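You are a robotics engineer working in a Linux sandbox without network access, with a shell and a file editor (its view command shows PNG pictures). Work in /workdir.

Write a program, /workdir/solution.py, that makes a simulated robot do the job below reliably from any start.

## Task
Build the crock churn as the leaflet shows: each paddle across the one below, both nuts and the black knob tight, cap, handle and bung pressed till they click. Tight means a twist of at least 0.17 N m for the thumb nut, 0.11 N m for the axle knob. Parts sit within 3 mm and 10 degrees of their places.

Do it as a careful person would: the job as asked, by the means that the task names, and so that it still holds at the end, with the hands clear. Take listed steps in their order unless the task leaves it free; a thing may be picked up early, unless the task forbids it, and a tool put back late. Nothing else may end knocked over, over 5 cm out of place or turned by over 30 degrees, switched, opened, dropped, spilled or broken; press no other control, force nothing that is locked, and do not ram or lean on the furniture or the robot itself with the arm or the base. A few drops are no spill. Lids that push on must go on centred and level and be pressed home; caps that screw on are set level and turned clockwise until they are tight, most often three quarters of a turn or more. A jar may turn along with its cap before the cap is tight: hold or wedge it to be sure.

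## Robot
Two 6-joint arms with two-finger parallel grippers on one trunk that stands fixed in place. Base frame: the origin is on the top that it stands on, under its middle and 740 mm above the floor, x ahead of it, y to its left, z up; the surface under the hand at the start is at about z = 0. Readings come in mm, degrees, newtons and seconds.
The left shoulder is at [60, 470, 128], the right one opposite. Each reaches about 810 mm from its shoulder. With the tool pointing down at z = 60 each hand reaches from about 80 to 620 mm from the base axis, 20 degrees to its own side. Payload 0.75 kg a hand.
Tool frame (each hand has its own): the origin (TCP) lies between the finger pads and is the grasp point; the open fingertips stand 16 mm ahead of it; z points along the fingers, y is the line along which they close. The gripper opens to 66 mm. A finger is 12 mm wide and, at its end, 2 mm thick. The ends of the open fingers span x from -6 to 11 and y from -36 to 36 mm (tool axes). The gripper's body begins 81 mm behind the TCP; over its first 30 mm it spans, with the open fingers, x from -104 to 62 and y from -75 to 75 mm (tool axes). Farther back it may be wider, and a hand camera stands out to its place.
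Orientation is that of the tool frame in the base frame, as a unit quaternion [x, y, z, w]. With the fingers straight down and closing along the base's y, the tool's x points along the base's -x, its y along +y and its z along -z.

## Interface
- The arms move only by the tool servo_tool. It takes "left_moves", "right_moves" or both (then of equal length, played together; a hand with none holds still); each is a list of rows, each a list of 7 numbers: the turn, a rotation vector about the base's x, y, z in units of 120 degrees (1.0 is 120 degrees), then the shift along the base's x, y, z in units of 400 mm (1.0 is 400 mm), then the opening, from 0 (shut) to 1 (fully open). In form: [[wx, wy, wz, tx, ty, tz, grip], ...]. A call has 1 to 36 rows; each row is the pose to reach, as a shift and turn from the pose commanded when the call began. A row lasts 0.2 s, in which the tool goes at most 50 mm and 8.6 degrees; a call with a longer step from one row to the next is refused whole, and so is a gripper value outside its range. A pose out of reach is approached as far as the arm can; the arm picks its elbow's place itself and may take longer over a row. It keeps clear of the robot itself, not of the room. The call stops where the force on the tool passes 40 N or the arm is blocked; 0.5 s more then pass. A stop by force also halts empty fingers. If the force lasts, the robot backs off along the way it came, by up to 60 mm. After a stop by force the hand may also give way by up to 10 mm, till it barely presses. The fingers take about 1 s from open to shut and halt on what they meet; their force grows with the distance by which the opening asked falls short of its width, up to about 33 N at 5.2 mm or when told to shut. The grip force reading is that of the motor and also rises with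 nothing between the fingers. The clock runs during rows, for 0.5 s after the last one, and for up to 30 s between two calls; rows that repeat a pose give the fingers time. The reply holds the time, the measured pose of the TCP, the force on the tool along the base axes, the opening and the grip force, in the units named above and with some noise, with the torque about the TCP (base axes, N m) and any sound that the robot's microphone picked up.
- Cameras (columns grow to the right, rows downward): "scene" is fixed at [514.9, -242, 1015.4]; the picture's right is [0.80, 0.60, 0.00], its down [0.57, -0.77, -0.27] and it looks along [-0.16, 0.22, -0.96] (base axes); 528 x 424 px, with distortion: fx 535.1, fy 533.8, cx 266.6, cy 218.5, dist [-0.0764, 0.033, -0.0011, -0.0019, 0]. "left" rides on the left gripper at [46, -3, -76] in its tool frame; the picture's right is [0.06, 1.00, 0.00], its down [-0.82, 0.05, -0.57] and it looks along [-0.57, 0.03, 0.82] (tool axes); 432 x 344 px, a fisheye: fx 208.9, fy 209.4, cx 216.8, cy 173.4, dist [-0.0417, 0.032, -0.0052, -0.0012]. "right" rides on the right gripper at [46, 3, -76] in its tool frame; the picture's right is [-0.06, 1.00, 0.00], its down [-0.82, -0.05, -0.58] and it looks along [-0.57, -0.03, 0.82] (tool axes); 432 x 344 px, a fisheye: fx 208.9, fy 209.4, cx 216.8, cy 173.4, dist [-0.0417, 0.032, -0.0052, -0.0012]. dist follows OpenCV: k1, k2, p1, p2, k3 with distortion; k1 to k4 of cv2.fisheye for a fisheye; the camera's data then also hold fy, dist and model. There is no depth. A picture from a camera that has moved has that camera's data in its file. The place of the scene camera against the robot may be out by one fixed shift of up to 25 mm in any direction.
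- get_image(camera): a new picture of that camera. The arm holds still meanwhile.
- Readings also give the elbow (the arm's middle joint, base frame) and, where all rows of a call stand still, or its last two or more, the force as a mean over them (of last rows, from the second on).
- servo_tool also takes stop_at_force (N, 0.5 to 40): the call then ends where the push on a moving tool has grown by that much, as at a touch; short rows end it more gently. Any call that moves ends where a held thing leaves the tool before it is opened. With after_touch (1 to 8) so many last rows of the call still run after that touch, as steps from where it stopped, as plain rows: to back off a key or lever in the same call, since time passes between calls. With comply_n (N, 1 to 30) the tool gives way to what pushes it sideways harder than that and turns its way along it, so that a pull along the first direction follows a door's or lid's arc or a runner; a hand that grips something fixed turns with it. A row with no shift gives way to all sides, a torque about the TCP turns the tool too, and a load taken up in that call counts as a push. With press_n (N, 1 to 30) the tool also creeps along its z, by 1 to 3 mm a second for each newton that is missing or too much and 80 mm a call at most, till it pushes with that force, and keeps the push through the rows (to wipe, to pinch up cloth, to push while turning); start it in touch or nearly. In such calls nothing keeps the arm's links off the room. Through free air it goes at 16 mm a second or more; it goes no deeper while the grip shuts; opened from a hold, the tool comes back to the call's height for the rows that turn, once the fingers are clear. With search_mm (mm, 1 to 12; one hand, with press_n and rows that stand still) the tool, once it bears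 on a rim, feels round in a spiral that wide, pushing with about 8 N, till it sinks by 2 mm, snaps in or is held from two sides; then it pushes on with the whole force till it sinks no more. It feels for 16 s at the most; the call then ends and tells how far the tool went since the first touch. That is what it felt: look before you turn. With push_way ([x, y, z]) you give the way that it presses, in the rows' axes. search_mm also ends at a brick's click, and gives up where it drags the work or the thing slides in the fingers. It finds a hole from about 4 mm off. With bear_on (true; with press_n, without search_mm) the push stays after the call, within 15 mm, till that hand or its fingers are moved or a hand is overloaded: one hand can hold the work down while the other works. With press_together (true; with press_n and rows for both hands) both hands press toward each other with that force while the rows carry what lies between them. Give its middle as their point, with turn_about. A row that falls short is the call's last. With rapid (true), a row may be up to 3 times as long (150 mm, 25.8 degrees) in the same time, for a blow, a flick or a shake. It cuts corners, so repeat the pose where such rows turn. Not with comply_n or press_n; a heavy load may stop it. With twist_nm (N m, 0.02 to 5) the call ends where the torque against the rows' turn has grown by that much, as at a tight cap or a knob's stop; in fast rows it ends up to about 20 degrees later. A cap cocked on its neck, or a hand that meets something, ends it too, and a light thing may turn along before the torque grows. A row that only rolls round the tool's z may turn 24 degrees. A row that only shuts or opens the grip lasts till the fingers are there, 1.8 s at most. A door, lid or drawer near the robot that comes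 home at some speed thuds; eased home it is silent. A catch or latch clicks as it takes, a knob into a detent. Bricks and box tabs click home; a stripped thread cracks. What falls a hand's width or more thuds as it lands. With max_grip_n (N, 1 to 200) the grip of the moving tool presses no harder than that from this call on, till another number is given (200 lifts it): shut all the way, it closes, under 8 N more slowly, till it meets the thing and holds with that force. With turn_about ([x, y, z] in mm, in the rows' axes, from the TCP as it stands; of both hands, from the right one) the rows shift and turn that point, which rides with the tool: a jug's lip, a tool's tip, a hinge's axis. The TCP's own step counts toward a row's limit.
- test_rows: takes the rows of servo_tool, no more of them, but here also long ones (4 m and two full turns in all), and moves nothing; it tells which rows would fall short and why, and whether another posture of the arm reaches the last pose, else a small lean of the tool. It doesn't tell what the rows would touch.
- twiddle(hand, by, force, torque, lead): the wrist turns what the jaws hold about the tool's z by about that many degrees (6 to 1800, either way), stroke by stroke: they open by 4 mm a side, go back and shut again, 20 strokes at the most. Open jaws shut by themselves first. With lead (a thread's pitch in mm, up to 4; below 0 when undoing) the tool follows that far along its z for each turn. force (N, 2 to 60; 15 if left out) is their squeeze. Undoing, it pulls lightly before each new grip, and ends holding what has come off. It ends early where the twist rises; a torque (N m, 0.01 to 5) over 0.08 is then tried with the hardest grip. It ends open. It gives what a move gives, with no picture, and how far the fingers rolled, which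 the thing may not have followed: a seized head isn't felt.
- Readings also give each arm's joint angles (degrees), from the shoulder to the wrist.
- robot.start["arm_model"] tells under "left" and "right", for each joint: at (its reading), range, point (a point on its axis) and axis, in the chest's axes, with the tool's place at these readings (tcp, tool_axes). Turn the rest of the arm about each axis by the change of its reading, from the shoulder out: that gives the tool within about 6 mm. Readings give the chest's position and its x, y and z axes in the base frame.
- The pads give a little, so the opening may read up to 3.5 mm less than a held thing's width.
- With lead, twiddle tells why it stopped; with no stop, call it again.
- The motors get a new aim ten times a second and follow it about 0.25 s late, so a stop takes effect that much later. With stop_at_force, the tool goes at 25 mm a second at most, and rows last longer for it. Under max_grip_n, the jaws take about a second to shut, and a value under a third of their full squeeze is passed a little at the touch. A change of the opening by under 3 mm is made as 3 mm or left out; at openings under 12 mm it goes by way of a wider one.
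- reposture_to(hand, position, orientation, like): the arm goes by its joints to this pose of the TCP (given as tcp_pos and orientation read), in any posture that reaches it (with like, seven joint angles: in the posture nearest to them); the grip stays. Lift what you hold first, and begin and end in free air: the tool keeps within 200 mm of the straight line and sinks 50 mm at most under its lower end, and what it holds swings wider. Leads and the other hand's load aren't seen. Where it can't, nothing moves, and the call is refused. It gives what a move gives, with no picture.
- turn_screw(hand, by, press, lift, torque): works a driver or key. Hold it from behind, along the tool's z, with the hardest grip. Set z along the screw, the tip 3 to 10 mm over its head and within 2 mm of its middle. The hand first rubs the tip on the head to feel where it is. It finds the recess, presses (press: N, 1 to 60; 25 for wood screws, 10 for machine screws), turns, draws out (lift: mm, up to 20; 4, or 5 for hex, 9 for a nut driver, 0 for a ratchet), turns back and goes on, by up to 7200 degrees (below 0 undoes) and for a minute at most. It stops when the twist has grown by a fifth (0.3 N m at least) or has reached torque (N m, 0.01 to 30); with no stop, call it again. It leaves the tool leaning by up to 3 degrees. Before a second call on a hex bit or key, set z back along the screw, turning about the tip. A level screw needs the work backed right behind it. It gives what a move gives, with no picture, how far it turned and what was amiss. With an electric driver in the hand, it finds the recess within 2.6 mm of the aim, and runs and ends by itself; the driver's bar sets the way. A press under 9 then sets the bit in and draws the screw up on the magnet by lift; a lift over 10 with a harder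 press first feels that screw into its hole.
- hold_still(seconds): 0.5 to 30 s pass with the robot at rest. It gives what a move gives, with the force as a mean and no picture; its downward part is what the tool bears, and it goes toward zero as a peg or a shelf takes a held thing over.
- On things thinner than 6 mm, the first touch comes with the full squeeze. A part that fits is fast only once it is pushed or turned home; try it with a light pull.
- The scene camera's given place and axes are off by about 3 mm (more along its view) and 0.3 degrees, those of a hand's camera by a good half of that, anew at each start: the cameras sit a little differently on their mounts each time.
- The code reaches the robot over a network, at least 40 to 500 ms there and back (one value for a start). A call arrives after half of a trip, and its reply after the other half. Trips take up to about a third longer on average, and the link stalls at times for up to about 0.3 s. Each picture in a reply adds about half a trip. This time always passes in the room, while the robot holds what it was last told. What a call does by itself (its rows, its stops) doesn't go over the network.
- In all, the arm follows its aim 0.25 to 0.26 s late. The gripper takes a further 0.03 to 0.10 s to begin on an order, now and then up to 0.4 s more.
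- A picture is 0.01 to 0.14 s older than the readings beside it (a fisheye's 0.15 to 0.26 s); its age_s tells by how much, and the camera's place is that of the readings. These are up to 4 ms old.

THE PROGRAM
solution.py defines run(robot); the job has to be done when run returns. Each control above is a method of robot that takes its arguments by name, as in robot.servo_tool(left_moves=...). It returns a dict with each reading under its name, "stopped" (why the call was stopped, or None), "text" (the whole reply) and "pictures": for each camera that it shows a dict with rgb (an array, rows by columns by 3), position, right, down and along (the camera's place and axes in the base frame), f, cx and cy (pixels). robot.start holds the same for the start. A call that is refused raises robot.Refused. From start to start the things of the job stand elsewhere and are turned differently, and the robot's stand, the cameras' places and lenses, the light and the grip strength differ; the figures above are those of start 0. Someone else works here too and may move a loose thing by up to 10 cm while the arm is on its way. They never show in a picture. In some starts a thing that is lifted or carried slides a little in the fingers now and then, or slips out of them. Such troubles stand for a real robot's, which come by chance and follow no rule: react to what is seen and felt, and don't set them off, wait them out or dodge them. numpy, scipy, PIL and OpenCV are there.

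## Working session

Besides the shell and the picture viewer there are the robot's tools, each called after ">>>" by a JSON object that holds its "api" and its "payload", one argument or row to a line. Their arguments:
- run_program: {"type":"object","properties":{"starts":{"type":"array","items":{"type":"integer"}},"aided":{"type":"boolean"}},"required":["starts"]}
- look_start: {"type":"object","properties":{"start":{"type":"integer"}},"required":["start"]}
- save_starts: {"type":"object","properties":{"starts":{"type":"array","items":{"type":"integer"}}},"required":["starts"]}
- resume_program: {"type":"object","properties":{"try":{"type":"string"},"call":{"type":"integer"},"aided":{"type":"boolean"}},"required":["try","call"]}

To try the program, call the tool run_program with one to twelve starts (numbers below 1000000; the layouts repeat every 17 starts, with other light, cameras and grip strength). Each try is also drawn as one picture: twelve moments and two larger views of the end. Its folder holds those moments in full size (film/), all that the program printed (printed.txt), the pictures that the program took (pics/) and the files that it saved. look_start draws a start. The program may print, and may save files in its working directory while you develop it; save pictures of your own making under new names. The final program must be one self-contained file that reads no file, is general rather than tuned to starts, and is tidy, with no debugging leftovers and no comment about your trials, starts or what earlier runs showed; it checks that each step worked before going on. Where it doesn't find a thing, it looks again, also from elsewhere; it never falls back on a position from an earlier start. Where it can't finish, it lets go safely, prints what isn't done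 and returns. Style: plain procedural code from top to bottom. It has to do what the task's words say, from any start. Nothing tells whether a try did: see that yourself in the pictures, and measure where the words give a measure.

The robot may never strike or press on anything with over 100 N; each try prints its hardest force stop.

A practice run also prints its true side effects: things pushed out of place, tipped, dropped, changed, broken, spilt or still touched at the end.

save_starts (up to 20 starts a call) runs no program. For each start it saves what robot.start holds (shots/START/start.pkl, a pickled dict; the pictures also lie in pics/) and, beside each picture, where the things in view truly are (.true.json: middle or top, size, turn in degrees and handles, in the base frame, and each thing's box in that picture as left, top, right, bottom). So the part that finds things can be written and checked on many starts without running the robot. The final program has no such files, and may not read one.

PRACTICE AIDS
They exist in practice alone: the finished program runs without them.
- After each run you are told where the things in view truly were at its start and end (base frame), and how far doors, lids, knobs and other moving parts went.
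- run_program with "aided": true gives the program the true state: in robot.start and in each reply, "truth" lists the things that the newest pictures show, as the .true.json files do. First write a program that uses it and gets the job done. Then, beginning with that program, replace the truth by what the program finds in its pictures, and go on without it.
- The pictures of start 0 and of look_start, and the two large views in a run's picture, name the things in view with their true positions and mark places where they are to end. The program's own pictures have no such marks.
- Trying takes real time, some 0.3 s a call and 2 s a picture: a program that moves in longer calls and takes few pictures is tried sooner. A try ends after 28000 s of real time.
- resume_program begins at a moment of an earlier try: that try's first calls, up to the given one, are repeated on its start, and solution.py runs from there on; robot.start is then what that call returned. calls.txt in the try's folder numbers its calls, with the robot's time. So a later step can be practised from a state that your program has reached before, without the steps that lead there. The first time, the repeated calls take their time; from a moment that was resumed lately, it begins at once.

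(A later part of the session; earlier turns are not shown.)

```bash
cd /workdir; cat src/20_vision.py src/30_shapes.py
```

```text
# ---------------------------------------------------------------- pictures and edge fits

def pose(p=(0, 0, 0), R=np.eye(3)):
    T = np.eye(4)
    T[:3, :3], T[:3, 3] = R, p
    return T


def flat(x=0., y=0., z=0., yaw=0.):
    return pose((x, y, z), about(2, yaw))


def apply(T, P):
    return np.asarray(P, float) @ T[:3, :3].T + T[:3, 3]


def yaw_of(T):
    return np.arctan2(T[1, 0], T[0, 0])


def nudged(T, d):
    """T shifted by d[:3] and turned by d[3:], both in its own axes."""
    return T @ pose(d[:3], turn(d[3:]))


def apart(A, B):
    """The nudge that takes A to B."""
    D = inv(A) @ B
    return np.r_[D[:3, 3], rotvec(D[:3, :3])]


def camera_pose(pic):
    return pose(pic['position'], Rotation.from_matrix(np.column_stack([pic['right'], pic['down'], pic['along']])).as_matrix())


def pixels(view, X):
    """Pixels of points given in the camera's axes."""
    k, x, y, z = view['dist'], X[..., 0], X[..., 1], X[..., 2]
    if view['model'] == 'fisheye':
        r = np.hypot(x, y) + 1e-9
        t = np.arctan2(r, z)
        t2 = t * t
        s = t * (1 + t2 * (k[0] + t2 * (k[1] + t2 * (k[2] + t2 * k[3])))) / r
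        a, b = x * s, y * s
    else:
        x, y = x / z, y / z
        r = x * x + y * y
        s = 1 + r * (k[0] + r * (k[1] + r * k[4]))
        a, b = x * s + 2 * k[2] * x * y + k[3] * (r + 2 * x * x), y * s + k[2] * (r + 2 * y * y) + 2 * k[3] * x * y
    return np.stack([view['f'] * a + view['cx'], view['fy'] * b + view['cy']], -1)


def sample(image, uv, how=cv2.INTER_LINEAR):
    uv = np.asarray(uv, np.float32)
    if uv.ndim == 2:
        return sample(image, uv[None], how)[0] if len(uv) else np.zeros((0,) + image.shape[2:])
    return cv2.remap(image, uv[..., 0], uv[..., 1], how)


def as_view(pic):
    """A picture with a mask of where the lens shows anything."""
    lit = cv2.blur(pic['rgb'].max(2), (5, 5)) > 6
    v, u = np.indices(lit.shape)
    out = np.hypot(u - pic['cx'], v - pic['cy'])
    clear = (out < np.percentile(out[lit], 99.5) - 4) | (pic['model'] != 'fisheye')
    clear[:4] = clear[-4:] = clear[:, :4] = clear[:, -4:] = False
    return dict(pic, image=pic['rgb'].astype(np.float32), clear=clear.astype(np.uint8))


def finger_lines(gap, side):
    """Corners of a finger's outline as its camera sees it: outer ridge, tip, inner edge."""
    return np.array([(15.7, 17.7, -20), (8.5, 2.3, 16), (8.5, 0, 16), (-1.15, 0, 16), (-18.5, 4.9, -30)]) * (1, side, 1) + (
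        0, side * gap / 2, 0)


def hide_fingers(view, mount, gap):
    for side in (-1, 1):
        c = finger_lines(gap, side)
        c = np.vstack([c[0] + (8, side * 70, -12), c[0] + (8, side * 3, -12), c, c[4] + (c[4] - c[3]) * .9])
        uv = pixels(view, apply(inv(mount), np.vstack([np.linspace(a, b, 6) for a, b in zip(c, c[1:])])))
        far = view['cx'] + side * 400
        uv = np.vstack([(far, uv[0, 1]), uv, (uv[-1, 0], 400), (far, 400)]).round().astype(np.int32)
        cv2.fillPoly(view['clear'], [uv], 0)
        cv2.polylines(view['clear'], [uv], True, 0, 5)


def rod(r, z0, z1, x=0., y=0., bore=0., rims=2):
    return dict(at=np.array([x, y]), r=r, z=(z0, z1), bore=bore, rims=rims)


def block(hx, hy, z0, z1, x=0., y=0.):
    return dict(at=np.array([x, y]), half=np.array([hx, hy]), z=(z0, z1))


def ring(r, z, x=0., y=0.):
    """Edge points of a level circle: place and tangent."""
    a = np.linspace(0, 2 * np.pi, int(8 + 2.2 * r), endpoint=False)
    return np.column_stack([x + r * np.cos(a), y + r * np.sin(a), z + 0 * a, -np.sin(a), np.cos(a), 0 * a])


def stroke(a, b):
    a, b = np.array(a, float), np.array(b, float)
    n = max(1, int(norm(b - a) / 2.6))
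    return np.column_stack([a + np.outer((np.arange(n) + .5) / n, b - a), np.tile((b - a) / norm(b - a), (n, 1))])


def frame(hx, hy, z, x=0., y=0.):
    c = [(x + i * hx, y + j * hy, z) for i, j in ((-1, -1), (1, -1), (1, 1), (-1, 1))]
    return np.vstack([stroke(c[i - 1], c[i]) for i in range(4)])


def shaded(solids, P, eye):
    """Which of the points P the solids hide from the eye."""
    D, out = eye - P + 1e-9, np.zeros(len(P), bool)
    for s in solids:
        ends = (np.array([s['z'][0] + .15, s['z'][1] - .15])[:, None] - P[:, 2]) / D[:, 2]
        t0, t1 = np.maximum(ends.min(0), 0), np.minimum(ends.max(0), 1)
        p, d = P[:, :2] - s['at'], D[:, :2]
        if 'r' in s:
            nearest = np.clip(-(p * d).sum(1) / (d * d).sum(1), t0, t1)
            far = [np.hypot(*(p + t[:, None] * d).T) for t in (nearest, t0, t1)]
            out |= (t0 < t1) & (far[0] < s['r'] - .15) & (np.maximum(far[1], far[2]) > s['bore'] + .15 * (s['bore'] > 0))
        else:
            ends = (np.array([-1, 1])[:, None, None] * (s['half'] - .15) - p) / d
            out |= np.maximum(t0, ends.min(0).max(1)) < np.minimum(t1, ends.max(0).min(1))
    return out


def outline(shape, eye):
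    """The edges of a shape that can be seen from the eye, given in the shape's own axes."""
    edges = list(shape.get('marks', []))
    for s in shape['solids']:
        (x, y), (z0, z1) = s['at'], s['z']
        if 'r' in s:
            edges += [ring(s['r'], z, x, y) for z in s['z'][:s['rims']]] + ([ring(s['bore'], z1, x, y)] if s['bore'] else [])
            d = eye[:2] - s['at']
            sides = [np.arctan2(d[1], d[0]) + i * np.arccos(s['r'] / norm(d)) for i in (-1, 1) if norm(d) > 1.2 * s['r']]
            corners = [s['at'] + s['r'] * np.array([np.cos(a), np.sin(a)]) for a in sides]
        else:
            edges += [frame(*s['half'], z, x, y) for z in s['z']]
            corners = [s['at'] + s['half'] * (i, j) for i in (-1, 1) for j in (-1, 1)]
        edges += [stroke((*c, z0), (*c, z1))[1::2] for c in corners]
    E = np.vstack(edges)
    return E[~shaded(shape['solids'] + shape.get('unseen', []), E[:, :3], eye)]


def seen_edges(view, shape, T, others=()):
    """Edge points of a shape at T (camera axes) that nothing hides, with their pixels and normals in the picture."""
    E = outline(shape, inv(T)[:3, 3])
    for other, U in others:
        E = E[~shaded(other['solids'] + other.get('unseen', []), apply(inv(U) @ T, E[:, :3]), inv(U)[:3, 3])]
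    uv = pixels(view, apply(T, E[:, :3]))
    along = pixels(view, apply(T, E[:, :3] + .1 * E[:, 3:])) - uv
    normal = along[:, ::-1] * (1, -1) / (np.linalg.norm(along, axis=1)[:, None] + 1e-12)
    ok = sample(view['clear'], uv, cv2.INTER_NEAREST) > 0
    return E[ok, :3], uv[ok], normal[ok]


def nearest_edges(view, uv, normal, reach):
    """How far along each normal the picture's edge lies, and how strong it is."""
    s = np.arange(-np.ceil(reach) - 1, np.ceil(reach) + 1.1, .5)
    line = uv[:, None] + s[:, None] * normal[:, None]
    side = .8 * normal[:, None, ::-1] * (1, -1)
    profile = sum(sample(view['image'], line + i * side, cv2.INTER_CUBIC) for i in (-1, 0, 1)) / 3
    g = np.linalg.norm(profile[:, 2:] - profile[:, :-2], axis=2)
    peak = (g[:, 1:-1] >= g[:, :-2]) & (g[:, 1:-1] > g[:, 2:])
    worth = np.where(peak, np.sqrt(g[:, 1:-1]) * np.exp(-.5 * (s[2:-2] / reach) ** 2), 0)
    i, k = worth.argmax(1) + 1, np.arange(len(uv))
    a, b, c = g[k, i - 1], g[k, i], g[k, i + 1]
    return s[i + 1] + .25 * np.clip((a - c) / (a - 2 * b + c - 1e-9), -2, 2), b * (worth.max(1) > 0)


def fit(view, shape, T, spread, others=(), reaches=(4, 3, 2, 1.5, 1.2), prior=None):
    """Fit a shape to the picture from T (camera axes). spread is how far it may be from the prior pose, per
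    axis of nudged. Gives the pose, what the picture tells about it, and the share of its edges that were met."""
    prior = T if prior is None else prior
    stiff = np.diag(1 / np.square(spread)) if np.ndim(spread) == 1 else inv(spread)
    for reach in reaches:
        P, uv, normal = seen_edges(view, shape, T, others)
        if len(P) < 8:
            return T, np.zeros((6, 6)), 0.
        off, strength = nearest_edges(view, uv, normal, reach)
        J = np.column_stack([((pixels(view, apply(nudged(T, d), P)) - uv) * normal).sum(1) / 1e-3 for d in np.eye(6) * 1e-3])
        d, back = np.zeros(6), apart(T, prior)
        for _ in range(6):
            w = np.clip((strength - 5) / 25, 0, 1) / (1 + ((off - J @ d) / (.25 * reach)) ** 2) / .5 ** 2
            told = J.T @ (J * w[:, None])
            d = np.linalg.solve(told + stiff, J.T @ (w * off) + stiff @ back)
        T = nudged(T, d)
    met = np.clip((strength - 5) / 10, 0, 1) * np.exp(-.5 * ((off - J @ d) / .6) ** 2)
    return T, told, float(met.sum() / (len(met) + 5))


def ortho(view, C, centre, half, step):
    """The picture laid on the level plane through centre, and where it is clear. Rows run along y."""
    g = np.arange(-half, half + 1) * step
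    X = apply(inv(C), centre + np.stack([*np.meshgrid(g, g), np.zeros((len(g), len(g)))], -1))
    uv = pixels(view, X)
    return sample(view['image'], uv), sample(view['clear'], uv, cv2.INTER_NEAREST) * (X[..., 2] > 0)


def tiles(T, half, radius):
    """The middles of squares, at most radius from middle to edge, that cover a rectangle round T."""
    return apply(T, [(x, y, 0) for x, y in product(*[np.linspace(-h, h, 2 * int(h / radius) + 3)[1::2] for h in half])])


def search(view, C, shape, guess, radius, yaws, most=3):
    """The likeliest places of an upright shape within radius of the guess, by the run of its edges."""
    eye, centre = C[:3, 3], guess[:3, 3] + shape['face'] * UP
    grain = norm(eye - centre) / view['f']
    step = max(.8 * grain, shape['size'] / 45)
    kernels = []
    for yaw in yaws:
        T = flat(*guess[:3, 3], yaw)
        E = outline(shape, apply(inv(T), eye))
        a, b = [(eye + (P - eye) * (centre[2] - eye[2]) / (P[:, 2:] - eye[2]) - centre)[:, :2] / step
                for P in (apply(T, E[:, :3]), apply(T, E[:, :3] + E[:, 3:]))]
        kernels.append((a.round().astype(int), np.round(np.arctan2(*(b - a).T[::-1]) * 12 / np.pi).astype(int) % 12))
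    n, rim = int(radius / step) + 1, max(np.abs(k[0]).max() for k in kernels)
    image, clear = ortho(view, C, centre, n + rim, step)
    gx, gy = [cv2.Sobel(image, cv2.CV_32F, *d) * grain / step / 8 for d in ((1, 0), (0, 1))]
    c, s = (gy * gy - gx * gx).sum(2), -2 * (gx * gy).sum(2)
    runs = [np.sqrt(np.maximum(c * np.cos(a) + s * np.sin(a) - .5 * np.hypot(c, s), 0) * 2) for a in np.arange(12) * np.pi / 6]
    runs = [np.where(clear, g / (g + 10), .2).astype(np.float32) for g in runs]
    score = np.array([sum(runs[k][rim + y:rim + y + 2 * n + 1, rim + x:rim + x + 2 * n + 1] for (x, y), k in zip(*kernel))
                      / len(kernel[1]) for kernel in kernels])
    best, found = score.max(0), []
    for _ in range(most):
        y, x = np.unravel_index(best.argmax(), best.shape)
        if best[y, x] > 0:
            found.append((float(best[y, x]), flat(*(guess[:3, 3] + step * np.array([x - n, y - n, 0])),
                                                  yaws[score[:, y, x].argmax()])))
        cv2.circle(best, (int(x), int(y)), int(10 / step) + 1, 0, -1)
    return found


# ---------------------------------------------------------------- the things, in mm, each standing on z = 0
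# solids and marks give edges, unseen only hides them, bulk is what the hand must keep off; period is the turn after
# which the thing looks the same; width, floor and jaws tell how it is gripped: how wide it is there, how low the
# fingertips may go, and along which of its directions (degrees) the jaws may close. tint bounds the top's log
# brightness, redness and yellowness against the board's, and the log brightness of its middle against the rest.

ANY = range(0, 360, 15)
BOARD = np.array([368.5, 144])
LUGS = [stroke((s * x0, y0, 84), (s * x1, y1, 84)) for s in (-1, 1)
        for x0, y0, x1, y1 in ((79.7, -9.8, 79.7, 9.8), (60, -9.8, 79.7, -9.8), (60, 9.8, 79.7, 9.8))]
BLADES = [block(16.2, 2.8, 0, 11.6, x) for x in (-27.3, 27.3)]
TEETH = [stroke(about(2, a) @ (10, s * .9, 11.6), about(2, a) @ (15.3, s * .6, 11.6)) for a in np.radians(range(18, 360, 36)) for s in (-1, 1)]
SQUARE_BORE = dict(solids=[], marks=[frame(5.3, 5.3, 11.6)])
SHEET = [(-210, -96.3, 3.7), (210, -96.3, 3.7), (210, 55.7, 264.5), (-210, 55.7, 264.5)]
BORED = (-1, -.2, -.3, -9), (1, .25, .7, -.35)
SHAPES = dict(
    crock=dict(solids=[rod(2.2, 84, 104, x) for x in (-70, 70)],
               marks=[ring(58.3, 84), ring(49.8, 84), ring(10.8, 22.5), ring(4, 22.5)] + LUGS,
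               unseen=[rod(57.5, 0, 83.5, bore=50.5)] + [block(10, 9.3, 76, 83.5, x) for x in (-69, 69)],
               face=84, size=80, period=180),
    shaft=dict(solids=[rod(8.8, 15, 18), block(5, 5, 18, 96.5), rod(2.7, 98.5, 108)],
               bulk=[rod(9, 0, 18), rod(7.1, 18, 98), rod(2.7, 98, 108)],
               face=55, size=9, top=108, period=90, width=10, floor=76, jaws=(0, 90, 180, 270)),
    paddle=dict(solids=[rod(12, 0, 12.4)] + BLADES, marks=[frame(5.2, 5.2, 12.4)],
                face=12, size=44, top=12.4, period=180, width=24, floor=0, jaws=np.arange(0, 360, 7.5), beside=BLADES,
                ends=[dict(at=(x, 0), width=5.6, jaws=(90, 270), beside=[rod(12, 0, 12.4)]) for x in (-32, 32)]),
    plate=dict(solids=[block(83, 59, 0, 9.7), rod(12.9, 9.7, 21.4, 0, -37.1, 9.25), rod(4.5, 9.7, 31, 0, 45.5), rod(2.1, 31, 40.8, 0, 45.5)],
               marks=[ring(7.65, 9.7), ring(3.55, 9.7, -70), ring(3.55, 9.7, 70)],
               face=10, size=100, top=21.4, period=360, width=26, floor=10, at=(0, -37.1), jaws=[a for a in ANY if 45 <= a % 180 <= 135]),
    nut=dict(solids=[rod(12.1, 2.3, 11.8)], marks=[ring(3.3, 11.8)], tint=BORED,
             face=12, size=12, period=0, width=24.5, top=12, floor=0, jaws=ANY),
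    pinion=dict(solids=[], marks=[ring(9.6, 11.6)] + SQUARE_BORE['marks'] + TEETH, unseen=[rod(14, 0, 11.5)],
                bulk=[rod(15, 0, 12)], tint=BORED, spins=(0, -15, 15),
                face=12, size=15, top=12, period=180, width=28, floor=0, jaws=range(0, 360, 36), ends=[dict(width=28, jaws=ANY)]),
    cap=dict(solids=[rod(8.6, 0, 10, rims=1)], marks=[ring(7.7, 13.7)], unseen=[rod(7.5, 10, 13.5)],
             tint=((-1, .22, -.3, -.2), (.3, 2, .15, .3)), face=13, size=9, top=14, period=0, width=17.5, floor=0, jaws=ANY),
    wheel=dict(solids=[rod(10.8, 7.8, 21.8, bore=5.45), rod(2.7, 7.8, 20.4, 0, 23.7)], marks=[ring(29.25, 7.8)],
               unseen=[rod(34, 0, 7.7)], bulk=[rod(35, 0, 8), rod(11, 8, 22), rod(3, 8, 21, 0, 23.7)], spins=(0, -10, 10, -20, 20),
               face=8, size=35, top=22, period=360, width=21.6, floor=8, jaws=np.arange(22.5, 360, 45), beside=[rod(7, 8, 21, 0, 23.7)],
               ends=[dict(width=21.6, jaws=ANY)]),
    knob=dict(solids=[rod(11.9, .5, 11.9)], tint=((-3, -.2, -.3, -.15), (.05, .08, -.02, .2)),
              face=12, size=12, period=0, width=24, top=12, floor=0, jaws=ANY),
    handle=dict(solids=[rod(7.8, 0, 38, rims=1)], marks=[ring(8.3, 48.5)], unseen=[rod(9, 41, 47)], bulk=[rod(9.5, 0, 50)],
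                tint=((.05, -.15, -.08, -.15), (.6, .12, .25, .15)), face=25, size=9.5, top=50, period=0, width=18, floor=24, jaws=ANY),
    bung=dict(solids=[rod(7.9, 0, 9.6), rod(11.9, 9.6, 19)], marks=[ring(10, 21)], unseen=[rod(9.8, 19, 20.8)],
              tint=((0, -.07, .02, -.15), (.5, .15, .3, .15)), face=19, size=12, top=21, period=0, width=24, floor=10, jaws=ANY),
    leaflet=dict(solids=[], marks=[stroke(SHEET[i - 1], SHEET[i])[::3] for i in range(4)],
                 bulk=[dict(block(210, 78, 0, 265, 0, -18.5), slope=1.72)], face=100, size=230, period=360),
    board=dict(solids=[], marks=[frame(*BOARD, 0)[::3]], face=0, size=250, period=180),
    headroom=dict(solids=[block(*BOARD, 0, 110)], size=400),
    socket=dict(solids=[rod(14, 0, 14)], size=14), rack=dict(solids=[block(60, 59, -12, 0)], size=84))
STANDS = dict(shaft='socket', plate='rack')             # what these parts stand on at first
FINGERS = dict(solids=[], marks=[stroke(c[i], c[i + 1]) for c in (finger_lines(66, -1), finger_lines(66, 1)) for i in (0, 2, 3)])
```

```bash
cd /workdir; cat src/40_world.py src/65_survey.py
```

```text
# ---------------------------------------------------------------- where arms, cameras and things truly are
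# One Kalman filter holds, for each arm, 6 joint offsets and 3 sags; then 6 errors of the scene camera; then the
# churn's x, y and yaw, and the height of the board.

SLOT = dict(left=0, right=9, scene=18, churn=24)
LOOSE = np.array([4, 4, .3, .003, .003, .12])          # how far a lying thing may be from where it was last seen
FIXED = np.array([.1, .1, .15, .002, .002, .002])
ARM_DOUBT = np.radians([.6, .9, .7, 2.5, 2, 3, .9, .7, .7])
GOOD = .42                                             # share of its edges that a thing must show


def start_filter(start):
    S['x'] = np.r_[np.zeros(27), 10.]
    S['cov'] = np.diag(np.r_[ARM_DOUBT / 9, ARM_DOUBT / 9, 14, 14, 14, .006, .006, .006, 50, 50, .3, 1.5] ** 2)
    for hand in HANDS:
        pic = start['pictures'][hand]
        given = inv(pose(*read_pose(start, hand))) @ camera_pose(pic)
        T, _, score = fit(as_view(pic), FINGERS, inv(given), np.array([1.5, 1.5, 2, .002, .002, .002]), reaches=(8, 6, 4, 3, 2, 1.5))
        S[hand].update(mount=inv(T) if score > .6 else given, last_look=S[hand]['q'])


def flex(hand, q, x=None):
    """True joint angles less the read ones."""
    x = (S['x'] if x is None else x)[SLOT[hand]:]
    a, b, c = np.cos([q[1], q[2] - q[1], q[2] - q[1] + q[4]])
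    return x[:6] + np.array([0, -x[6] * (.6 * a + .35 * b + .08 * c), x[7] * (.8 * b + .2 * c), 0, x[8] * c, 0])


def tool(hand, q=None, x=None):
    q = S[hand]['q'] if q is None else q
    return pose(*chain(hand, q + flex(hand, q, x))[2:])


def reading_for(hand, T):
    """The joint readings at which the tool truly is at T."""
    q = joints(hand, T[:3, 3], T[:3, :3])
    return q - flex(hand, q - flex(hand, q))


def camera(view, x=None):
    x, name = S['x'] if x is None else x, view['name']
    if name == 'scene':
        return nudged(camera_pose(view), x[SLOT['scene']:SLOT['churn']])
    return tool(name, view['q'], x) @ S[name]['mount']


def base(x=None):
    x, y, yaw, z = (S['x'] if x is None else x)[SLOT['churn']:]
    return flat(x, y, z, yaw)


def board(x=None):
    return flat(z=base(x)[2, 3])


def loosen(mm):
    """The crock stands loose: allow for its having been pushed so far."""
    i = SLOT['churn'] + np.arange(3)
    S['cov'][i, i] += np.square([mm, mm, mm / 70])


def look(name, reply=None):
    reply = reply or S['robot'].get_image(camera=name)
    view = dict(as_view(reply['pictures'][name]), name=name)
    if name != 'scene':
        arm, i = S[name], SLOT[name] + np.arange(6)
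        hide_fingers(view, arm['mount'], arm['gap'] + 1.5 * bool(arm['held']))
        S['cov'][i, i] += (.002 * min(np.abs(arm['q'] - arm['last_look'])[:5].max(), .5) * np.array([.5, .5, .7, 1, 1, 1])) ** 2
        view['q'] = arm['last_look'] = arm['q']
    return view


def part(name, k=0):
    return [t for t in S['things'] if t['name'] == name][k]


def lying(name):
    return [t for t in S['things'] if t['name'] == name and t['state'] == 'lying']


def where(thing, x=None):
    """A thing's pose: in a hand, on the churn, or lying on the board."""
    if thing['state'] == 'held':
        return tool(thing['hand'], x=x) @ thing['pose']
    return (base(x) if thing['state'] == 'built' else board(x)) @ thing['pose']


def hiders(view, but):
    C = inv(camera(view))
    return [(t['shape'], C @ where(t)) for t in S['things'] if t['shape'] is not but['shape'] and t['state'] in ('held', 'built')]


def measure(view, thing, spread, guess=None, learn=True, shape=None, **how):
    """Fit a thing where it is expected, within spread, and let the filter learn from it. Gives its pose and a score."""
    x, P = S['x'], S['cov']
    T0 = inv(camera(view)) @ where(thing)
    J = np.column_stack([apart(T0, inv(camera(view, x + e)) @ where(thing, x + e)) / 1e-5 for e in np.eye(len(x)) * 1e-5])
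    cov = J @ P @ J.T + np.diag(np.square(spread))
    T, told, score = fit(view, shape or thing['shape'], T0 if guess is None else inv(camera(view)) @ guess, cov,
                         hiders(view, thing), prior=T0, **how)
    if learn and score > GOOD:
        gain = P @ J.T @ inv(cov)
        S['x'] = x + gain @ apart(T0, T)
        P = P - gain @ (cov - inv(told + inv(cov))) @ gain.T
        S['cov'] = (P + P.T) / 2
    return camera(view) @ T, score


def yaws_near(shape, yaw, span):
    """The turns worth trying for a shape, within span degrees of yaw."""
    span = min(span, shape['period'] / 2)
    return yaw + np.radians(np.linspace(-span, span, 2 * int(span / min(170 / shape['size'], 12)) + 1))


def in_sight(view, thing, W):
    """The share of a thing's edges that the view would show if it stood at W."""
    T, shape = inv(camera(view)) @ W, thing['shape']
    return len(seen_edges(view, shape, T, hiders(view, thing))[0]) / len(outline(shape, inv(T)[:3, 3])) * (T[2, 3] > 0)


def see_landmark(view, radius=0):
    """Measure the crock, or the plate once it covers it; where it is not as expected, search ever wider."""
    mark, best = S['landmark'], (0, None, S['cov'].copy())
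    for radius, span, slack, shown, enough in ((radius, 8, 0, .1, .68), (14, 10, 8, .15, .5), (110, 45, 50, .4, 0)):
        W = where(mark)
        loosen(slack)
        found = search(view, camera(view), mark['shape'], W, radius, yaws_near(mark['shape'], yaw_of(W), span), 2) if radius else []
        for guess in [None] + [T for _, T in found]:
            T, score = measure(view, mark, FIXED, guess, learn=False)
            if score > (max(best[0] + .08, .52) if slack else best[0]) and in_sight(view, mark, T) > shown:
                best = score, guess, S['cov'].copy()
        if best[0] > enough:
            break
    S['cov'] = best[2]
    return measure(view, mark, FIXED, best[1])[1] if best[0] else 0


def spun(shape):
    """The turns that a thing may have made unnoticed."""
    return [flat(yaw=a) for a in np.radians(shape.get('spins', [0]))]


def keyed(view, W):
    """The pinion at W, turned by as many teeth as make its square bore fit the picture best."""
    def score(U):
        return fit(view, SQUARE_BORE, inv(camera(view)) @ U, np.array([.25, .25, .2, .002, .002, .03]), reaches=(1.2, 1))[2]
    return max((W @ flat(yaw=a) for a in np.radians([0, 36, -36, 72, -72])), key=score)


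def see_lying(view, thing, radius, span):
    """Find a lying thing again within radius and span (degrees) of where it was; true if it was found."""
    W, shape, was = where(thing), thing['shape'], thing['pose']
    tries = []
    for _, T in search(view, camera(view), shape, W, radius, yaws_near(shape, yaw_of(W), span)):
        thing['pose'] = flat(T[0, 3], T[1, 3], was[2, 3], yaw_of(T))
        tries.append((measure(view, thing, LOOSE, learn=False)[1], thing['pose']))
    score, thing['pose'] = max(tries + [(0, was)], key=first)
    if score < GOOD:
        thing['pose'] = was
        return False
    T, score = measure(view, thing, LOOSE)
    if thing['name'] == 'pinion' and span > 36:
        T = keyed(view, T)
    thing['pose'] = flat(T[0, 3], T[1, 3], was[2, 3], yaw_of(T))
    thing['score'] = score
    return True


def see_held(view, thing, spread):
    """Measure how a thing sits in the fingers, even if it has slid there. spread is given along the tool's axes."""
    eye = inv(tool(thing['hand'], view['q'])) @ camera(view)

    def tried(G, reaches=(6, 4, 3, 2, 1.5, 1.2)):
        A = np.kron(np.eye(2), G[:3, :3].T)
        A[:3, 3:] = np.cross(G[:3, :3].T @ (PINCH - G[:3, 3]), G[:3, :3]).T
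        T, _, score = fit(view, thing['shape'], inv(eye) @ G, A @ np.diag(np.square(spread)) @ A.T, reaches=reaches)
        off = apart(thing['pose'], eye @ T)
        return score - .02 * min(norm(off[:3]) + 12 * norm(off[3:]), 4), score, eye @ T
    best = max([tried(thing['pose'], (2, 1.5, 1.2))] + [tried(thing['pose'] @ U) for U in spun(thing['shape'])], key=first)
    if best[1] < GOOD + .04:
        slides = [pose(PINCH + (x, 0, z), about(1, a)) @ pose(-PINCH) for x, z, a in product((-4, 0, 4), (-4, 0, 5), np.linspace(-.54, .54, 7))]
        best = max(best, *(tried(U @ thing['pose']) for U in slides), key=first)
    if best[1] > GOOD:
        thing['pose'] = best[2]
    return best[1]


def see_built(view, thing, spread):
    """Measure how a part stands in the churn."""
    def tried(U):
        return measure(view, dict(thing, pose=thing['pose'] @ U), spread, learn=False)[::-1]
    score, T = max(map(tried, spun(thing['shape'])), key=first)
    if score < GOOD + .1:
        shifts = [flat(x, y) for x, y in product((-1.7 * spread[0], 0, 1.7 * spread[0]), repeat=2)]
        score, T = max((score, T), *map(tried, shifts), key=first)
    if score > GOOD:
        thing['pose'] = inv(base()) @ T
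    return score


# ---------------------------------------------------------------- finding everything

SURE = .5                                              # the score from which a thing counts as found


def new_thing(name, T, state='lying'):
    return dict(name=name, shape=SHAPES[name], pose=T, state=state)


def upright(T, z):
    return flat(T[0, 3], T[1, 3], z, yaw_of(T))


def unfold():
    """From the start, with nothing known yet: raise the hands and swing them out to the sides."""
    for hand in HANDS:
        reposture(hand, S[hand]['q'])
        high = lifted(hand, S[hand]['q'], 340 - tool(hand)[2, 3])
        follow(hand, arc(hand, S[hand]['q'], high, 40) + arc(hand, high, reading_for(hand, parking(hand)), 40))


def likeliest(view, shape, W, half, span, most):
    """The best matches of an upright shape in a rectangle round W, turned by up to span degrees from it."""
    C, yaws = camera(view), yaws_near(shape, yaw_of(W), span)
    radius = min(max(norm((C - W)[:3, 3]) / (20 if shape['face'] > 22 else 9), 30), max(half))
    found = [match for P in tiles(W, half, radius / 1.2) for match in search(view, C, shape, flat(*P), radius, yaws)]
    best = []
    for _, T in sorted(found, key=first, reverse=True):
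        if len(best) < most and all(norm((T - U)[:3, 3]) > 6 for U in best):
            best.append(T)
    return best


def find_crock(view):
    def tried(T):
        S['x'][SLOT['churn']:][:3] = T[0, 3], T[1, 3], yaw_of(T)
        return measure(view, part('crock'), FIXED, learn=False)[1]
    tried(max(likeliest(view, SHAPES['crock'], board() @ flat(380), (260, 330), 90, 6), key=tried, default=base()))
    return measure(view, part('crock'), FIXED)[1] > SURE


def find_fixture(view, thing, guesses, half, span):
    """Find the board or the leaflet near one of the guesses; true if it was found."""
    def tried(T):
        return measure(view, dict(thing, pose=inv(board()) @ T), np.array([20, 20, .3, .002, .002, .05]), learn=False)[::-1]
    found = [tried(T) for W in guesses for T in likeliest(view, thing['shape'], W, half, span, 8)]
    score, T = max(found + [(SURE, None)], key=first)
    if score > SURE:
        thing['pose'] = upright(T, thing['pose'][2, 3])
    return score > SURE


def find_ground(view):
    """Find the crock, the board under it and the leaflet beside it, which tells the churn's back from its front."""
    if not (find_crock(view) and find_fixture(view, part('board'), [base()], (120, 120), 12)):
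        return False
    sides = [base() @ flat(yaw=a) @ flat(0, 240, -10) for a in (0, np.pi)]
    facing = [W for W in sides if (inv(W) @ camera(view))[:3, 3] @ (0, -.87, .5) > 300]
    if not find_fixture(view, part('leaflet'), facing, (130, 70), 14):
        return False
    S['x'][SLOT['churn'] + 2] += np.pi * (abs(wrap(yaw_of(where(part('leaflet'))) - yaw_of(base()))) > np.pi / 2)
    return True


def calibrate(hand):
    """Learn anew how an arm truly stands, from the churn as its camera sees it."""
    mark, i = S['landmark'], SLOT[hand] + np.arange(9)
    S['cov'][i, i] += ARM_DOUBT ** 2
    for least, enough in ((150, .62), (230, .55), (190, .47)):
        view, W = look_over(apply(base(), 84 * UP), [hand], least), where(mark)
        guesses = [T for dz in range(-24, 25, 8)
                   for _, T in search(view, camera(view), mark['shape'], raised(W, dz), 40, yaws_near(mark['shape'], yaw_of(W), 12), 2)]
        score, guess = max([(measure(view, mark, FIXED, T, learn=False)[1], T) for T in guesses] + [(0, W)], key=first)
        if score > enough:
            return measure(view, mark, FIXED, guess)
    raise Trouble('the churn cannot be made out from the %s hand' % hand)


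def get_bearings(start):
    """Find the ground plan in the scene camera, then bring that and both hands to terms on the crock."""
    S['things'] = [new_thing('crock', flat(), 'built'), new_thing('board', flat(), 'fixed'), new_thing('leaflet', flat(z=-10), 'fixed')]
    S['landmark'] = part('crock')
    start_filter(start)
    unfold()
    for reply in (None, start):
        start_filter(start)
        view = look('scene', reply)
        if find_ground(view):
            break
    else:
        raise Trouble('the crock and the leaflet cannot be found')
    for hand in sorted(HANDS, key=lambda hand: -norm(S[hand]['shoulder'] - where(part('leaflet'))[:3, 3])):
        fixtures = [(thing, inv(camera(view)) @ where(thing)) for thing in (part('board'), part('leaflet'))]
        calibrate(hand)
        see_landmark(view)
        for thing, T in fixtures:
            find_fixture(view, thing, [upright(camera(view) @ T, where(thing)[2, 3])], (25, 25), 2)
    S['stood'] = base()


def look_over(P, hands=HANDS, least=150):
    """Look at a place, keeping over anything that may stand on the board."""
    S['things'].append(new_thing('headroom', part('board')['pose'], 'fixed'))
    try:
        return look_at(P, hands, least)
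    finally:
        S['things'].pop()


def off_tint(view, shape, T):
    """By how much the colours of a thing's top, at T in the camera's axes, miss those of its kind."""
    if 'tint' not in shape:
        return 0
    if 'ground' not in view:
        uv = pixels(view, apply(inv(camera(view)), tiles(where(part('board')), BOARD - 10, 6)))
        view['ground'] = np.median(sample(view['image'], uv[sample(view['clear'], uv, cv2.INTER_NEAREST) > 0]), 0)
    P = np.vstack([shape['top'] * UP, ring(.55 * shape['size'], shape['top'])[:, :3]])
    top = np.log((sample(view['image'], pixels(view, apply(T, P))) + 8) / (view['ground'] + 8))
    r, g, b = np.median(top[1:], 0)
    tint = np.array([(r + g + b) / 3, r - g, g - b, top[0].mean() - (r + g + b) / 3])
    return min(2 * np.abs(tint - np.clip(tint, *shape['tint'])).sum(), .4)


def judged(views, name, W):
    """A thing supposed at W, scored and placed by the three views that show that place best."""
    W = W if on_board(W) else upright(W, board()[2, 3] - 10)
    thing, shape = new_thing(name, inv(board()) @ W), SHAPES[name]

    def worth(view):
        return (view['f'] / norm((camera(view) - W)[:3, 3])) ** 2 * max(in_sight(view, thing, W) - .6, 1e-6)
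    marks = []
    for weight, view in sorted(((worth(view), view) for view in views), key=first, reverse=True)[:3]:
        C = camera(view)
        for _, U in search(view, C, shape, W, 14, yaws_near(shape, yaw_of(W), 180 if shape['size'] < 40 else 6), 1):
            T, _, score = fit(view, shape, inv(C) @ U, LOOSE + (0, 0, 2, .01, .01, 0), hiders(view, thing))
            marks.append((weight, score - off_tint(view, shape, T) - .015 * max(abs((C @ T - W)[2, 3]) - 4, 0), C @ T))
    score = sum(weight * score for weight, score, _ in marks) / (sum(map(first, marks)) + 1e-3) - .12 * (not on_board(W))
    return dict(thing, score=score, pose=upright(marks[0][2] if marks else W, thing['pose'][2, 3]))


def stands_free(thing):
    """Whether a thing could stand there: outside the crock, in nothing but its own stand, and not in the air."""
    stand = next((t for t in S['things'] if t['name'] == STANDS.get(thing['name'])), None)
    W, world = where(thing), obstacles(stand, below=40)
    P = apply(W, np.vstack([body_points(thing), (0, 0, 0)]) * (.8, .8, 0))
    if thing['pose'][2, 3] > 15:
        return room(P + 4 * UP, world) > -1 and room(P[-1:] - 4 * UP, world) < 0
    return room(P + 4 * UP, world) > -1 and norm((W - base())[:2, 3]) > 60


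def proposals(view, name, count):
    """Where a view suggests things of a kind: on the board, and on the plate or, for that itself, on its rack."""
    W = where(part('board'))
    areas = [(W, BOARD + 30)] if view['name'] == 'scene' else [(upright(pose(view['place']), W[2, 3]), (130, 130))]
    if name == 'plate':
        areas += [(raised(W, 12), half) for W, half in areas]
    else:
        areas += [(raised(where(t), 10), (80, 56)) for t in S['things'] if t['name'] == 'plate']
    return [T for W, half in areas for T in likeliest(view, SHAPES[name], W, half, 180, count + (4 if view['name'] == 'scene' else 1))]


def take_stock(views, wanted):
    """Find the wanted things, the large ones first. The scene camera proposes, and where that fails the hands do."""
    def missing(name):
        return wanted.count(name) - len(lying(name))
    S['things'] = [t for t in S['things'] if t['state'] != 'lying']
    for kinds in (['plate'], ['wheel'], ['paddle'], ['shaft'], [name for name in SHAPES if 'tint' in SHAPES[name]]):
        found = []
        for sources, enough in ((views[:1], SURE + .06), (views[1:], SURE - .04)):
            found += [judged(views, name, W) for name in kinds if missing(name)
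                      for view in sources for W in proposals(view, name, missing(name))]
            for thing in sorted(found, key=lambda t: -t['score']):
                if thing['score'] > enough and missing(thing['name']) and stands_free(thing):
                    S['things'].append(thing)


def survey(todo):
    """Find the parts for the jobs still to do: from afar with the arms out of the way, then from close above."""
    for hand in HANDS:
        park(hand)
    views = [look('scene')]
    see_landmark(views[0])
    under_plate = [apply(base(), (x, 0, 0)) for x in (-62, 62) if S['landmark']['name'] == 'plate']
    for P in sorted([*tiles(where(part('board')), BOARD, 100), *under_plate], key=lambda P: P[1]):
        try:
            views.append(look_over(P))
        except Trouble as trouble:
            print('Passing over a part of the board: %s.' % trouble)
    take_stock(views, [job['name'] for job in todo])
    for job in todo:
        job['costs'] = {}
    for name, stand in STANDS.items():
        if lying(name) and all(t['name'] != stand for t in S['things']):
            S['things'].append(new_thing(stand, part(name)['pose'], 'fixed'))
```

```bash
cd /workdir; cat src/70_build.py
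```

```text
# ---------------------------------------------------------------- putting the parts together

# How far these may shift within the churn.
PLAY = dict(shaft=np.array([.3, .3, .1, .02, .02, .02]), wheel=np.array([.5, .5, .3, .01, .01, .1]))


def new_job(name, on, rel, entry, level, clear, finish=None, lean=6, falls=(0,), twist=0.):
    """A part's seat is at rel on another. Counted from there, it meets its seat's mouth at the height entry,
    is surely in below level, and is free of everything at clear."""
    return dict(locals(), costs={}, thing=None, turn=0., fall=0, finished=False)


def seat(job):
    return where(part(job['on'])) @ job['rel']


def over(thing, job, height):
    """The tool's pose with the held thing so high over its seat."""
    return seat(job) @ flat(z=height, yaw=job['turn']) @ inv(thing['pose'])


def height_of(thing, job):
    return (inv(seat(job)) @ where(thing))[2, 3]


def plan_way(thing, job):
    """Straight to its seat if that is easy enough, else by way of a better spot. The shaft cannot stand by itself."""
    direct = plan_direct(thing, where(thing), job)
    relay = plan_relay(thing, job) if direct['cost'] > 60 and thing['name'] != 'shaft' else direct
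    return relay if relay['cost'] < direct['cost'] else direct


def choose(job):
    """The nearest part for a job that can be grasped, and the way to do it."""
    for thing in sorted(lying(job['name']), key=lambda t: (t is not job['thing'], norm((where(t) - seat(job))[:2, 3]))):
        way = plan_way(thing, job)
        if np.isfinite(way['cost']):
            return thing, way
    raise Trouble('no hand can get at the %s' % job['name'])


def fetch(job):
    """Get a part for the job into a hand that can put it in."""
    for _ in range(6):
        job['thing'], way = choose(job)
        if job['name'] == 'plate' and 'spot' not in way:
            inspect(as_built(job), [way['hand']])
        if take_up(job['thing'], way):
            if 'spot' not in way:
                return job.update(turn=way['turn'], fall=way['fall'])
            set_down(job['thing'], job, way['spot'])
    raise Trouble('no hand can bring the %s to its place' % job['name'])


def see_churn(view, radius=0):
    if see_landmark(view, radius) < GOOD:
        raise Trouble('the churn is not where it was')


def make_sure_it_fits(thing, job):
    hand, T = thing['hand'], over(thing, job, job['fall'])
    points = apply(T, hand_points(S[hand]['gap']))
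    if not (can_reach(hand, T) and can_reach(hand, over(thing, job, job['clear'] + 8))) or room(points, obstacles(thing, seat(job))) < -1:
        raise Trouble('the %s sits askew in the fingers' % thing['name'])


def sight(thing, job, radius=0):
    """Look at the held thing and at its seat, both in one picture; only the plate hides all that is under it."""
    view = look(thing['hand'])
    mind_held(view, thing, SLIP / 2)
    if thing['name'] != 'plate':
        see_churn(view, radius)
    if job['on'] in PLAY:
        see_built(view, part(job['on']), PLAY[job['on']])
    make_sure_it_fits(thing, job)


def hover(thing, job):
    """Hold the thing just over its seat's mouth."""
    settle(thing['hand'], over(thing, job, job['entry']), thing['pose'][:3, 3], job['clear'] - job['entry'] + 8)


def touch(thing, job, dx, dy):
    """Lower the thing at its seat's mouth, so far aside along the tool's axes, and farther if it seems to be going in.
    Gives the height at which it stops."""
    hand = thing['hand']
    T = pose(tool(hand)[:3, :3] @ (dx, dy, 0)) @ over(thing, job, job['entry'])
    dip(hand, T, thing['pose'][:3, 3], -7, free=False)
    if job['level'] <= height_of(thing, job) < job['entry'] - 1.5:
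        dip(hand, T, thing['pose'][:3, 3], -11, free=False)
    return height_of(thing, job)


def engage(thing, job):
    """Bring the thing and get it past the mouth of its seat; where it stands on the rim, look and try beside."""
    hand, S['clicked'] = thing['hand'], False
    loosen(1.5)
    make_sure_it_fits(thing, job)
    travel(hand, over(thing, job, max(job['clear'] + 28, 122 - seat(job)[2, 3])))
    sight(thing, job, 20)
    hover(thing, job)
    for dx, dy in ((0, 0), (0, 0), (1.1, 0), (-1.1, 0), (0, 1.1), (0, -1.1), (0, 0), (2, 0), (-2, 0)):
        sight(thing, job)
        hover(thing, job)
        if touch(thing, job, dx, dy) < job['level']:
            return
        dip(hand, over(thing, job, job['entry']), thing['pose'][:3, 3], job['clear'] - job['entry'] + 10, 5)
        loosen(1)
    raise Trouble('the %s does not go on' % thing['name'])


def release(thing, job, height=0.):
    hand = thing['hand']
    let_go(thing, 'built', seat(job) @ flat(z=height, yaw=job['turn']), thing['shape']['width'] + 8)
    rise(hand, job['clear'] - job['fall'] + 20, 12)


def slide_home(thing, job):
    hand = thing['hand']
    go(hand, raised(tool(hand), (job['fall'] or -3) - height_of(thing, job)), 5, learn=False)
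    if job['on'] == 'crock' and height_of(thing, job) > 6:
        raise Trouble('the %s sticks on its way down' % thing['name'])
    release(thing, job)


def roll(hand, by, step=22):
    """Roll the tool about the pads' middle by so many degrees, clockwise from behind. Gives the torque it ends with."""
    arm, n = S[hand], int(abs(by) / step) + 1
    p, R = chain(hand, arm['aim'])[2:]
    axis, pivot = R[:, 2], R[:, 0] * PINCH[0]
    rows = [[*(axis * by / 120 * (i + 1) / n).tolist(), 0, 0, 0, arm['grip']] for i in range(n)]
    reply = note(S['robot'].servo_tool(**{hand + '_moves': rows}, turn_about=pivot.tolist()))
    Q = turn(axis * np.radians(by))
    arm['aim'] = joints(hand, p + pivot - Q @ pivot, Q @ R)
    if fell_short(reply):
        lose_aim(hand)
    return -np.array(reply[hand + '_wrist_torque']) @ axis


def mesh_home(thing, job):
    """Where the wheel's teeth stand on the pinion's, rock it till it sinks."""
    hand = thing['hand']
    go(hand, raised(tool(hand), -3 - height_of(thing, job)), 4, learn=False)
    for by in (6, -12, 18, -24, 30, -36, 42):
        if height_of(thing, job) < 5:
            break
        roll(hand, by, 4)
    go(hand, over(thing, job, -3), 3, learn=False)
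    release(thing, job)


def astray(thing):
    """How far the pads' middle is off a part's axis."""
    return norm((apply(tool(thing['hand']), PINCH) - where(thing)[:3, 3])[:2])


def wind_back(thing):
    """Lift the open fingers and roll them back as far as they go. Gives what the wrist's friction reads on the way."""
    hand = thing['hand']
    if S[hand]['lost'] or astray(thing) > 3.5:
        rise(hand, 30)
    else:
        dip(hand, tool(hand), PINCH, 5)
    if S[hand]['lost']:
        reposture(hand, S[hand]['q'])
    by = -155 - np.degrees(S[hand]['aim'][5])
    n = int(abs(by) / 109) + 1
    return [-roll(hand, by / n) for _ in range(n) if by < -10]


def straddle(thing, job):
    """Set the open fingers evenly round a part that sits on its thread."""
    hand = thing['hand']
    loosen(1.5)
    view = look(hand)
    see_churn(view)
    thing['pose'] = inv(base()) @ seat(job) @ flat(z=height_of(thing, job))
    if see_built(view, thing, np.array([1.5, 1.5, 1.5, .02, .02, .01])) < GOOD - .12:
        raise Trouble('the %s is not on its thread' % thing['name'])
    T = pose(np.r_[where(thing)[:2, 3], seat(job)[2, 3] + 10], about(2, yaw_of(tool(hand))) @ about(0, np.pi)) @ pose(-PINCH)
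    off = apart(tool(hand), T)
    if astray(thing) > 3.5 or off[2] > 12 or norm(off[3:]) > np.radians(2.2):
        rise(hand, max(18 - off[2], 1))
        settle(hand, T, PINCH, 10)
    elif astray(thing) > 1.1 or off[2] < 4:
        dip(hand, T, PINCH, max(off[2], 3) + 5)
    lower(hand, T)


def spin(thing, friction, caught):
    """One quick stroke with a light grip, bearing down till the thread has caught; false if it met resistance."""
    hand = thing['hand']
    set_jaws(hand, 0, max_grip_n=11)
    if not caught:
        bear_down(hand, 3.5)
    for _ in range(4):
        if roll(hand, 76) - friction > .13 or S[hand]['lost'] or astray(thing) > 4:
            return False
    return True


def tighten(thing, twist, friction):
    """One stroke in small steps with the hardest grip; true once the twist is reached."""
    hand, felt, hard = thing['hand'], [0, 0], 0
    set_jaws(hand, 0)
    while S[hand]['aim'][5] < 2.6 and not S[hand]['lost'] and hard < 10 and astray(thing) < 5:
        felt.append(roll(hand, 3 if felt[-1] > .075 else 11) - friction)
        hard += felt[-1] > .1
        if min(felt[-2:]) > twist or felt[-1] > twist + .07:
            return True
    return False


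def screw_home(thing, job):
    hand, gap = thing['hand'], thing['shape']['width'] + 13
    if thing['state'] == 'held':
        let_go(thing, 'built', seat(job) @ flat(z=height_of(thing, job)), gap)
    else:
        use(hand)
        travel(hand, raised(where(thing), 40) @ inv(grasp(thing['shape'], heading(hand, where(thing)[:3, 3]) + np.pi / 2, 0)), gap / 66)
    friction, free = [], True
    for stroke_count in range(16):
        friction += wind_back(thing)
        straddle(thing, job)
        if abs(wrap(yaw_of(base()) - yaw_of(S['stood']))) > np.radians(25):
            raise Trouble('the crock turns along with the %s' % thing['name'])
        if free and height_of(thing, job) > 1.7:
            free, tight = spin(thing, np.median(friction or [.12]), stroke_count > 0), False
        else:
            free, tight = True, tighten(thing, job['twist'], np.median(friction or [.12]))
        set_jaws(hand, gap, max_grip_n=200)
        if tight:
            return rise(hand, 30)
    raise Trouble('the %s does not get tight' % thing['name'])


def bear_down(hand, force):
    """Lead shoulder and elbow so that the tool bears straight down with about that force; the wrist keeps its aim."""
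    arm = S[hand]
    lever = np.array([chain(hand, arm['q'] + e)[2][2] - chain(hand, arm['q'])[2][2] for e in np.eye(6)[1:3] * 1e-5]) / 1e-2
    aim = arm['aim'].copy()
    aim[1:3] = arm['q'][1:3] + arm['lag'][1:3, 0] - force * lever / STIFFNESS
    return send(hand, spaced(hand, list(np.linspace(arm['aim'], aim, 5)[1:])) + [aim] * 2)


def press(hand, most, way):
    """Bear down ever harder, till it clicks, the force reads most, or the tool has sunk by more than the way."""
    floor = tool(hand)[2, 3] - way
    for force in range(4, most + 3, 3):
        reply = bear_down(hand, force)
        if S['clicked'] or reply['stopped'] or reply[hand + '_wrist_force'][2] > most or tool(hand)[2, 3] < floor:
            break
    bear_down(hand, 0)


def poke(thing, job):
    """Press on a part's top with the shut fingertips of the hand that gets there best."""
    points, world, P = hand_points(0), obstacles(thing), apply(where(thing), thing['shape']['top'] * UP)
    ways = [(hand, pointing(heading(hand, P) + swing, 0)) for hand in HANDS for swing in np.radians(range(-90, 91, 30))]
    hand, R = min(ways, key=lambda way: pose_cost(way[0], pose(P, way[1]) @ pose(-TIP), points, world, 30) + 15 * (way[0] != thing['hand']))
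    use(hand)
    travel(hand, pose(P + 25 * UP, R) @ pose(-TIP), grip=.6)
    loosen(1.5)
    view = look(hand)
    see_churn(view, 8)
    if see_built(view, thing, np.array([1.5, 1.5, 1, .07, .07, .01])) < GOOD or height_of(thing, job) > job['level'] + 2:
        raise Trouble('the %s does not stand in its seat' % thing['name'])
    set_jaws(hand, 0)
    T = pose(apply(where(thing), thing['shape']['top'] * UP), R) @ pose(-TIP)
    settle(hand, T, TIP, 10)
    dip(hand, T, TIP, -4, free=False)
    if norm((tool(hand) - T)[:3, 3]) < 6:
        press(hand, 33, 10)
    rise(hand, 25)


def press_home(thing, job):
    """Press a part in, first in the fingers and then, harder, with their tips, till it clicks."""
    if thing['state'] == 'held':
        dip(thing['hand'], over(thing, job, 0), thing['pose'][:3, 3], -2, free=False)
        press(thing['hand'], 9, 8)
        release(thing, job, max(height_of(thing, job), 0))
    for _ in range(2):
        if not S['clicked']:
            poke(thing, job)
    if not S['clicked']:
        raise Trouble('the %s does not click' % thing['name'])
    thing['pose'] = inv(base()) @ seat(job)


def inspect(thing, hands, least=150):
    """Look at a part of the churn from close above."""
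    view = look_at(apply(where(thing), thing['shape']['top'] * UP), hands, least)
    loosen(1.5)
    (see_landmark if thing['name'] == 'plate' else see_churn)(view, 8)
    return view


def as_built(job):
    return new_thing(job['name'], inv(base()) @ seat(job) @ flat(yaw=job['turn']), 'built')


def find_stud(job):
    """Measure where a nut's stud stands in the plate's hole, which leaves it a little play."""
    crock = part('crock')
    crock['pose'] = flat()
    view = inspect(as_built(job), HANDS)
    T, score = measure(view, crock, np.array([.6, .6, .1, .001, .001, .008]), learn=False, reaches=(3, 2, 1.5, 1.2))
    off = (inv(base()) @ T @ job['rel'] - job['rel'])[:2, 3]
    if score > GOOD:
        crock['pose'] = flat(*off / max(1, norm(off) / 1.2))


def cover(view, plate, job):
    """From now on the plate stands for the churn; find the shaft against it."""
    S['landmark'], plate['pose'] = plate, job['rel']
    see_landmark(view, 8)
    part('shaft')['pose'] = flat(z=8, yaw=wrap(yaw_of(S['top paddle']['pose']), np.pi / 2))
    see_built(view, part('shaft'), PLAY['shaft'])


def is_home(thing, job, height=5):
    off = apart(seat(job) @ flat(yaw=job['turn']), where(thing))
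    return norm(off[:2]) < 4 and -5 < off[2] < height and norm(off[3:5]) * thing['shape']['size'] < 4


def check(thing, job):
    """Make sure that a part sits in its place."""
    view = inspect(thing, [thing['hand']])
    if see_built(view, thing, np.array([1, 1, 2.5, .01, .01, .1])) < GOOD or not is_home(thing, job):
        raise Trouble('the %s is not in its place' % thing['name'])
    if thing['name'] == 'paddle':
        S['top paddle'] = thing
    if thing['name'] == 'plate':
        cover(view, thing, job)


def jobs():
    return ([new_job('shaft', 'crock', flat(z=8), 14, 11, 14, slide_home, 18)]
            + [new_job('paddle', 'shaft', flat(z=19.5 + 13 * i, yaw=i * np.pi / 2), 78.5 - 13 * i, 75 - 13 * i, 88.5 - 13 * i,
                       slide_home, falls=range(0, 41, 5)) for i in range(4)]
            + [new_job('plate', 'crock', flat(z=84.5), 20, 17, 32, slide_home, 18)]
            + [new_job('nut', 'crock', flat(x, 0, 95), 9, 7.5, 9, screw_home, 0, twist=.22) for x in (-70, 70)]
            + [new_job('pinion', 'shaft', flat(z=87), 10, 6.8, 21, slide_home),
               new_job('cap', 'shaft', flat(z=100), 8, 5.5, 8, press_home),
               new_job('wheel', 'plate', flat(0, 45.5, 10), 21, 18, 31, mesh_home),
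               new_job('knob', 'plate', flat(0, 45.5, 33.3), 8, 6.6, 8, screw_home, 0, twist=.16),
               new_job('handle', 'wheel', flat(0, 23.7, 8), 12.5, 9.5, 26, press_home),
               new_job('bung', 'plate', flat(0, -37.1, 13.5), 8, 8.2, 8, press_home)])
```

```bash
cd /workdir; ls runs | tail -20; d=$(ls -d runs/036*254*); ls $d; sed -n 36,56p $d/calls.txt | cut -c1-260; cat $d/printed.txt | head -20; ls $d/pics | head -40
```

```text
034_start242
034_start243
034_start244
034_start245
034_start246
035_start239
036_start247
036_start249
036_start250
036_start251
036_start252
036_start253
036_start254
036_start255
036_start256
036_start257
036_start258
036_start259
037_start254
037_start259
calls.txt
film
film.png
pics
printed.txt
solution.py
36 74.4 s servo_tool
37 74.6 s get_image
38 108.2 s servo_tool
39 111.3 s servo_tool
40 114.2 s servo_tool
41 114.4 s get_image
42 116.3 s servo_tool
43 118.0 s servo_tool
44 118.2 s get_image
45 121.5 s servo_tool
46 123.0 s servo_tool
47 124.3 s servo_tool
48 126.4 s servo_tool
49 126.6 s get_image
50 130.3 s servo_tool
51 130.5 s get_image
52 133.8 s servo_tool
53 136.7 s servo_tool
54 136.9 s get_image
55 139.5 s servo_tool
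56 142.4 s servo_tool
Trouble with the shaft: the shaft does not go on.
Trouble with the shaft: the shaft does not go on.
Trouble with the shaft: the shaft sits askew in the fingers.
Trouble with the shaft: the shaft sits askew in the fingers.
Trouble with the shaft: the shaft sits askew in the fingers.
Trouble with the shaft: the shaft sits askew in the fingers.
Trouble with the shaft: the shaft sits askew in the fingers.
Trouble with the shaft: the shaft sits askew in the fingers.
Not done: shaft, paddle, paddle, paddle, paddle, plate, nut, nut, pinion, cap, wheel, knob, handle, bung.
000_left.json
000_left.png
000_right.json
000_right.png
000_scene.json
000_scene.png
009_scene.json
009_scene.png
013_left.json
013_left.png
020_right.json
020_right.png
024_scene.json
024_scene.png
026_right.json
026_right.png
029_right.json
029_right.png
031_right.json
031_right.png
034_right.json
034_right.png
036_right.json
036_right.png
043_left.json
043_left.png
046_left.json
046_left.png
048_left.json
048_left.png
054_right.json
054_right.png
057_right.json
057_right.png
063_right.json
063_right.png
066_right.json
066_right.png
069_right.json
069_right.png
```

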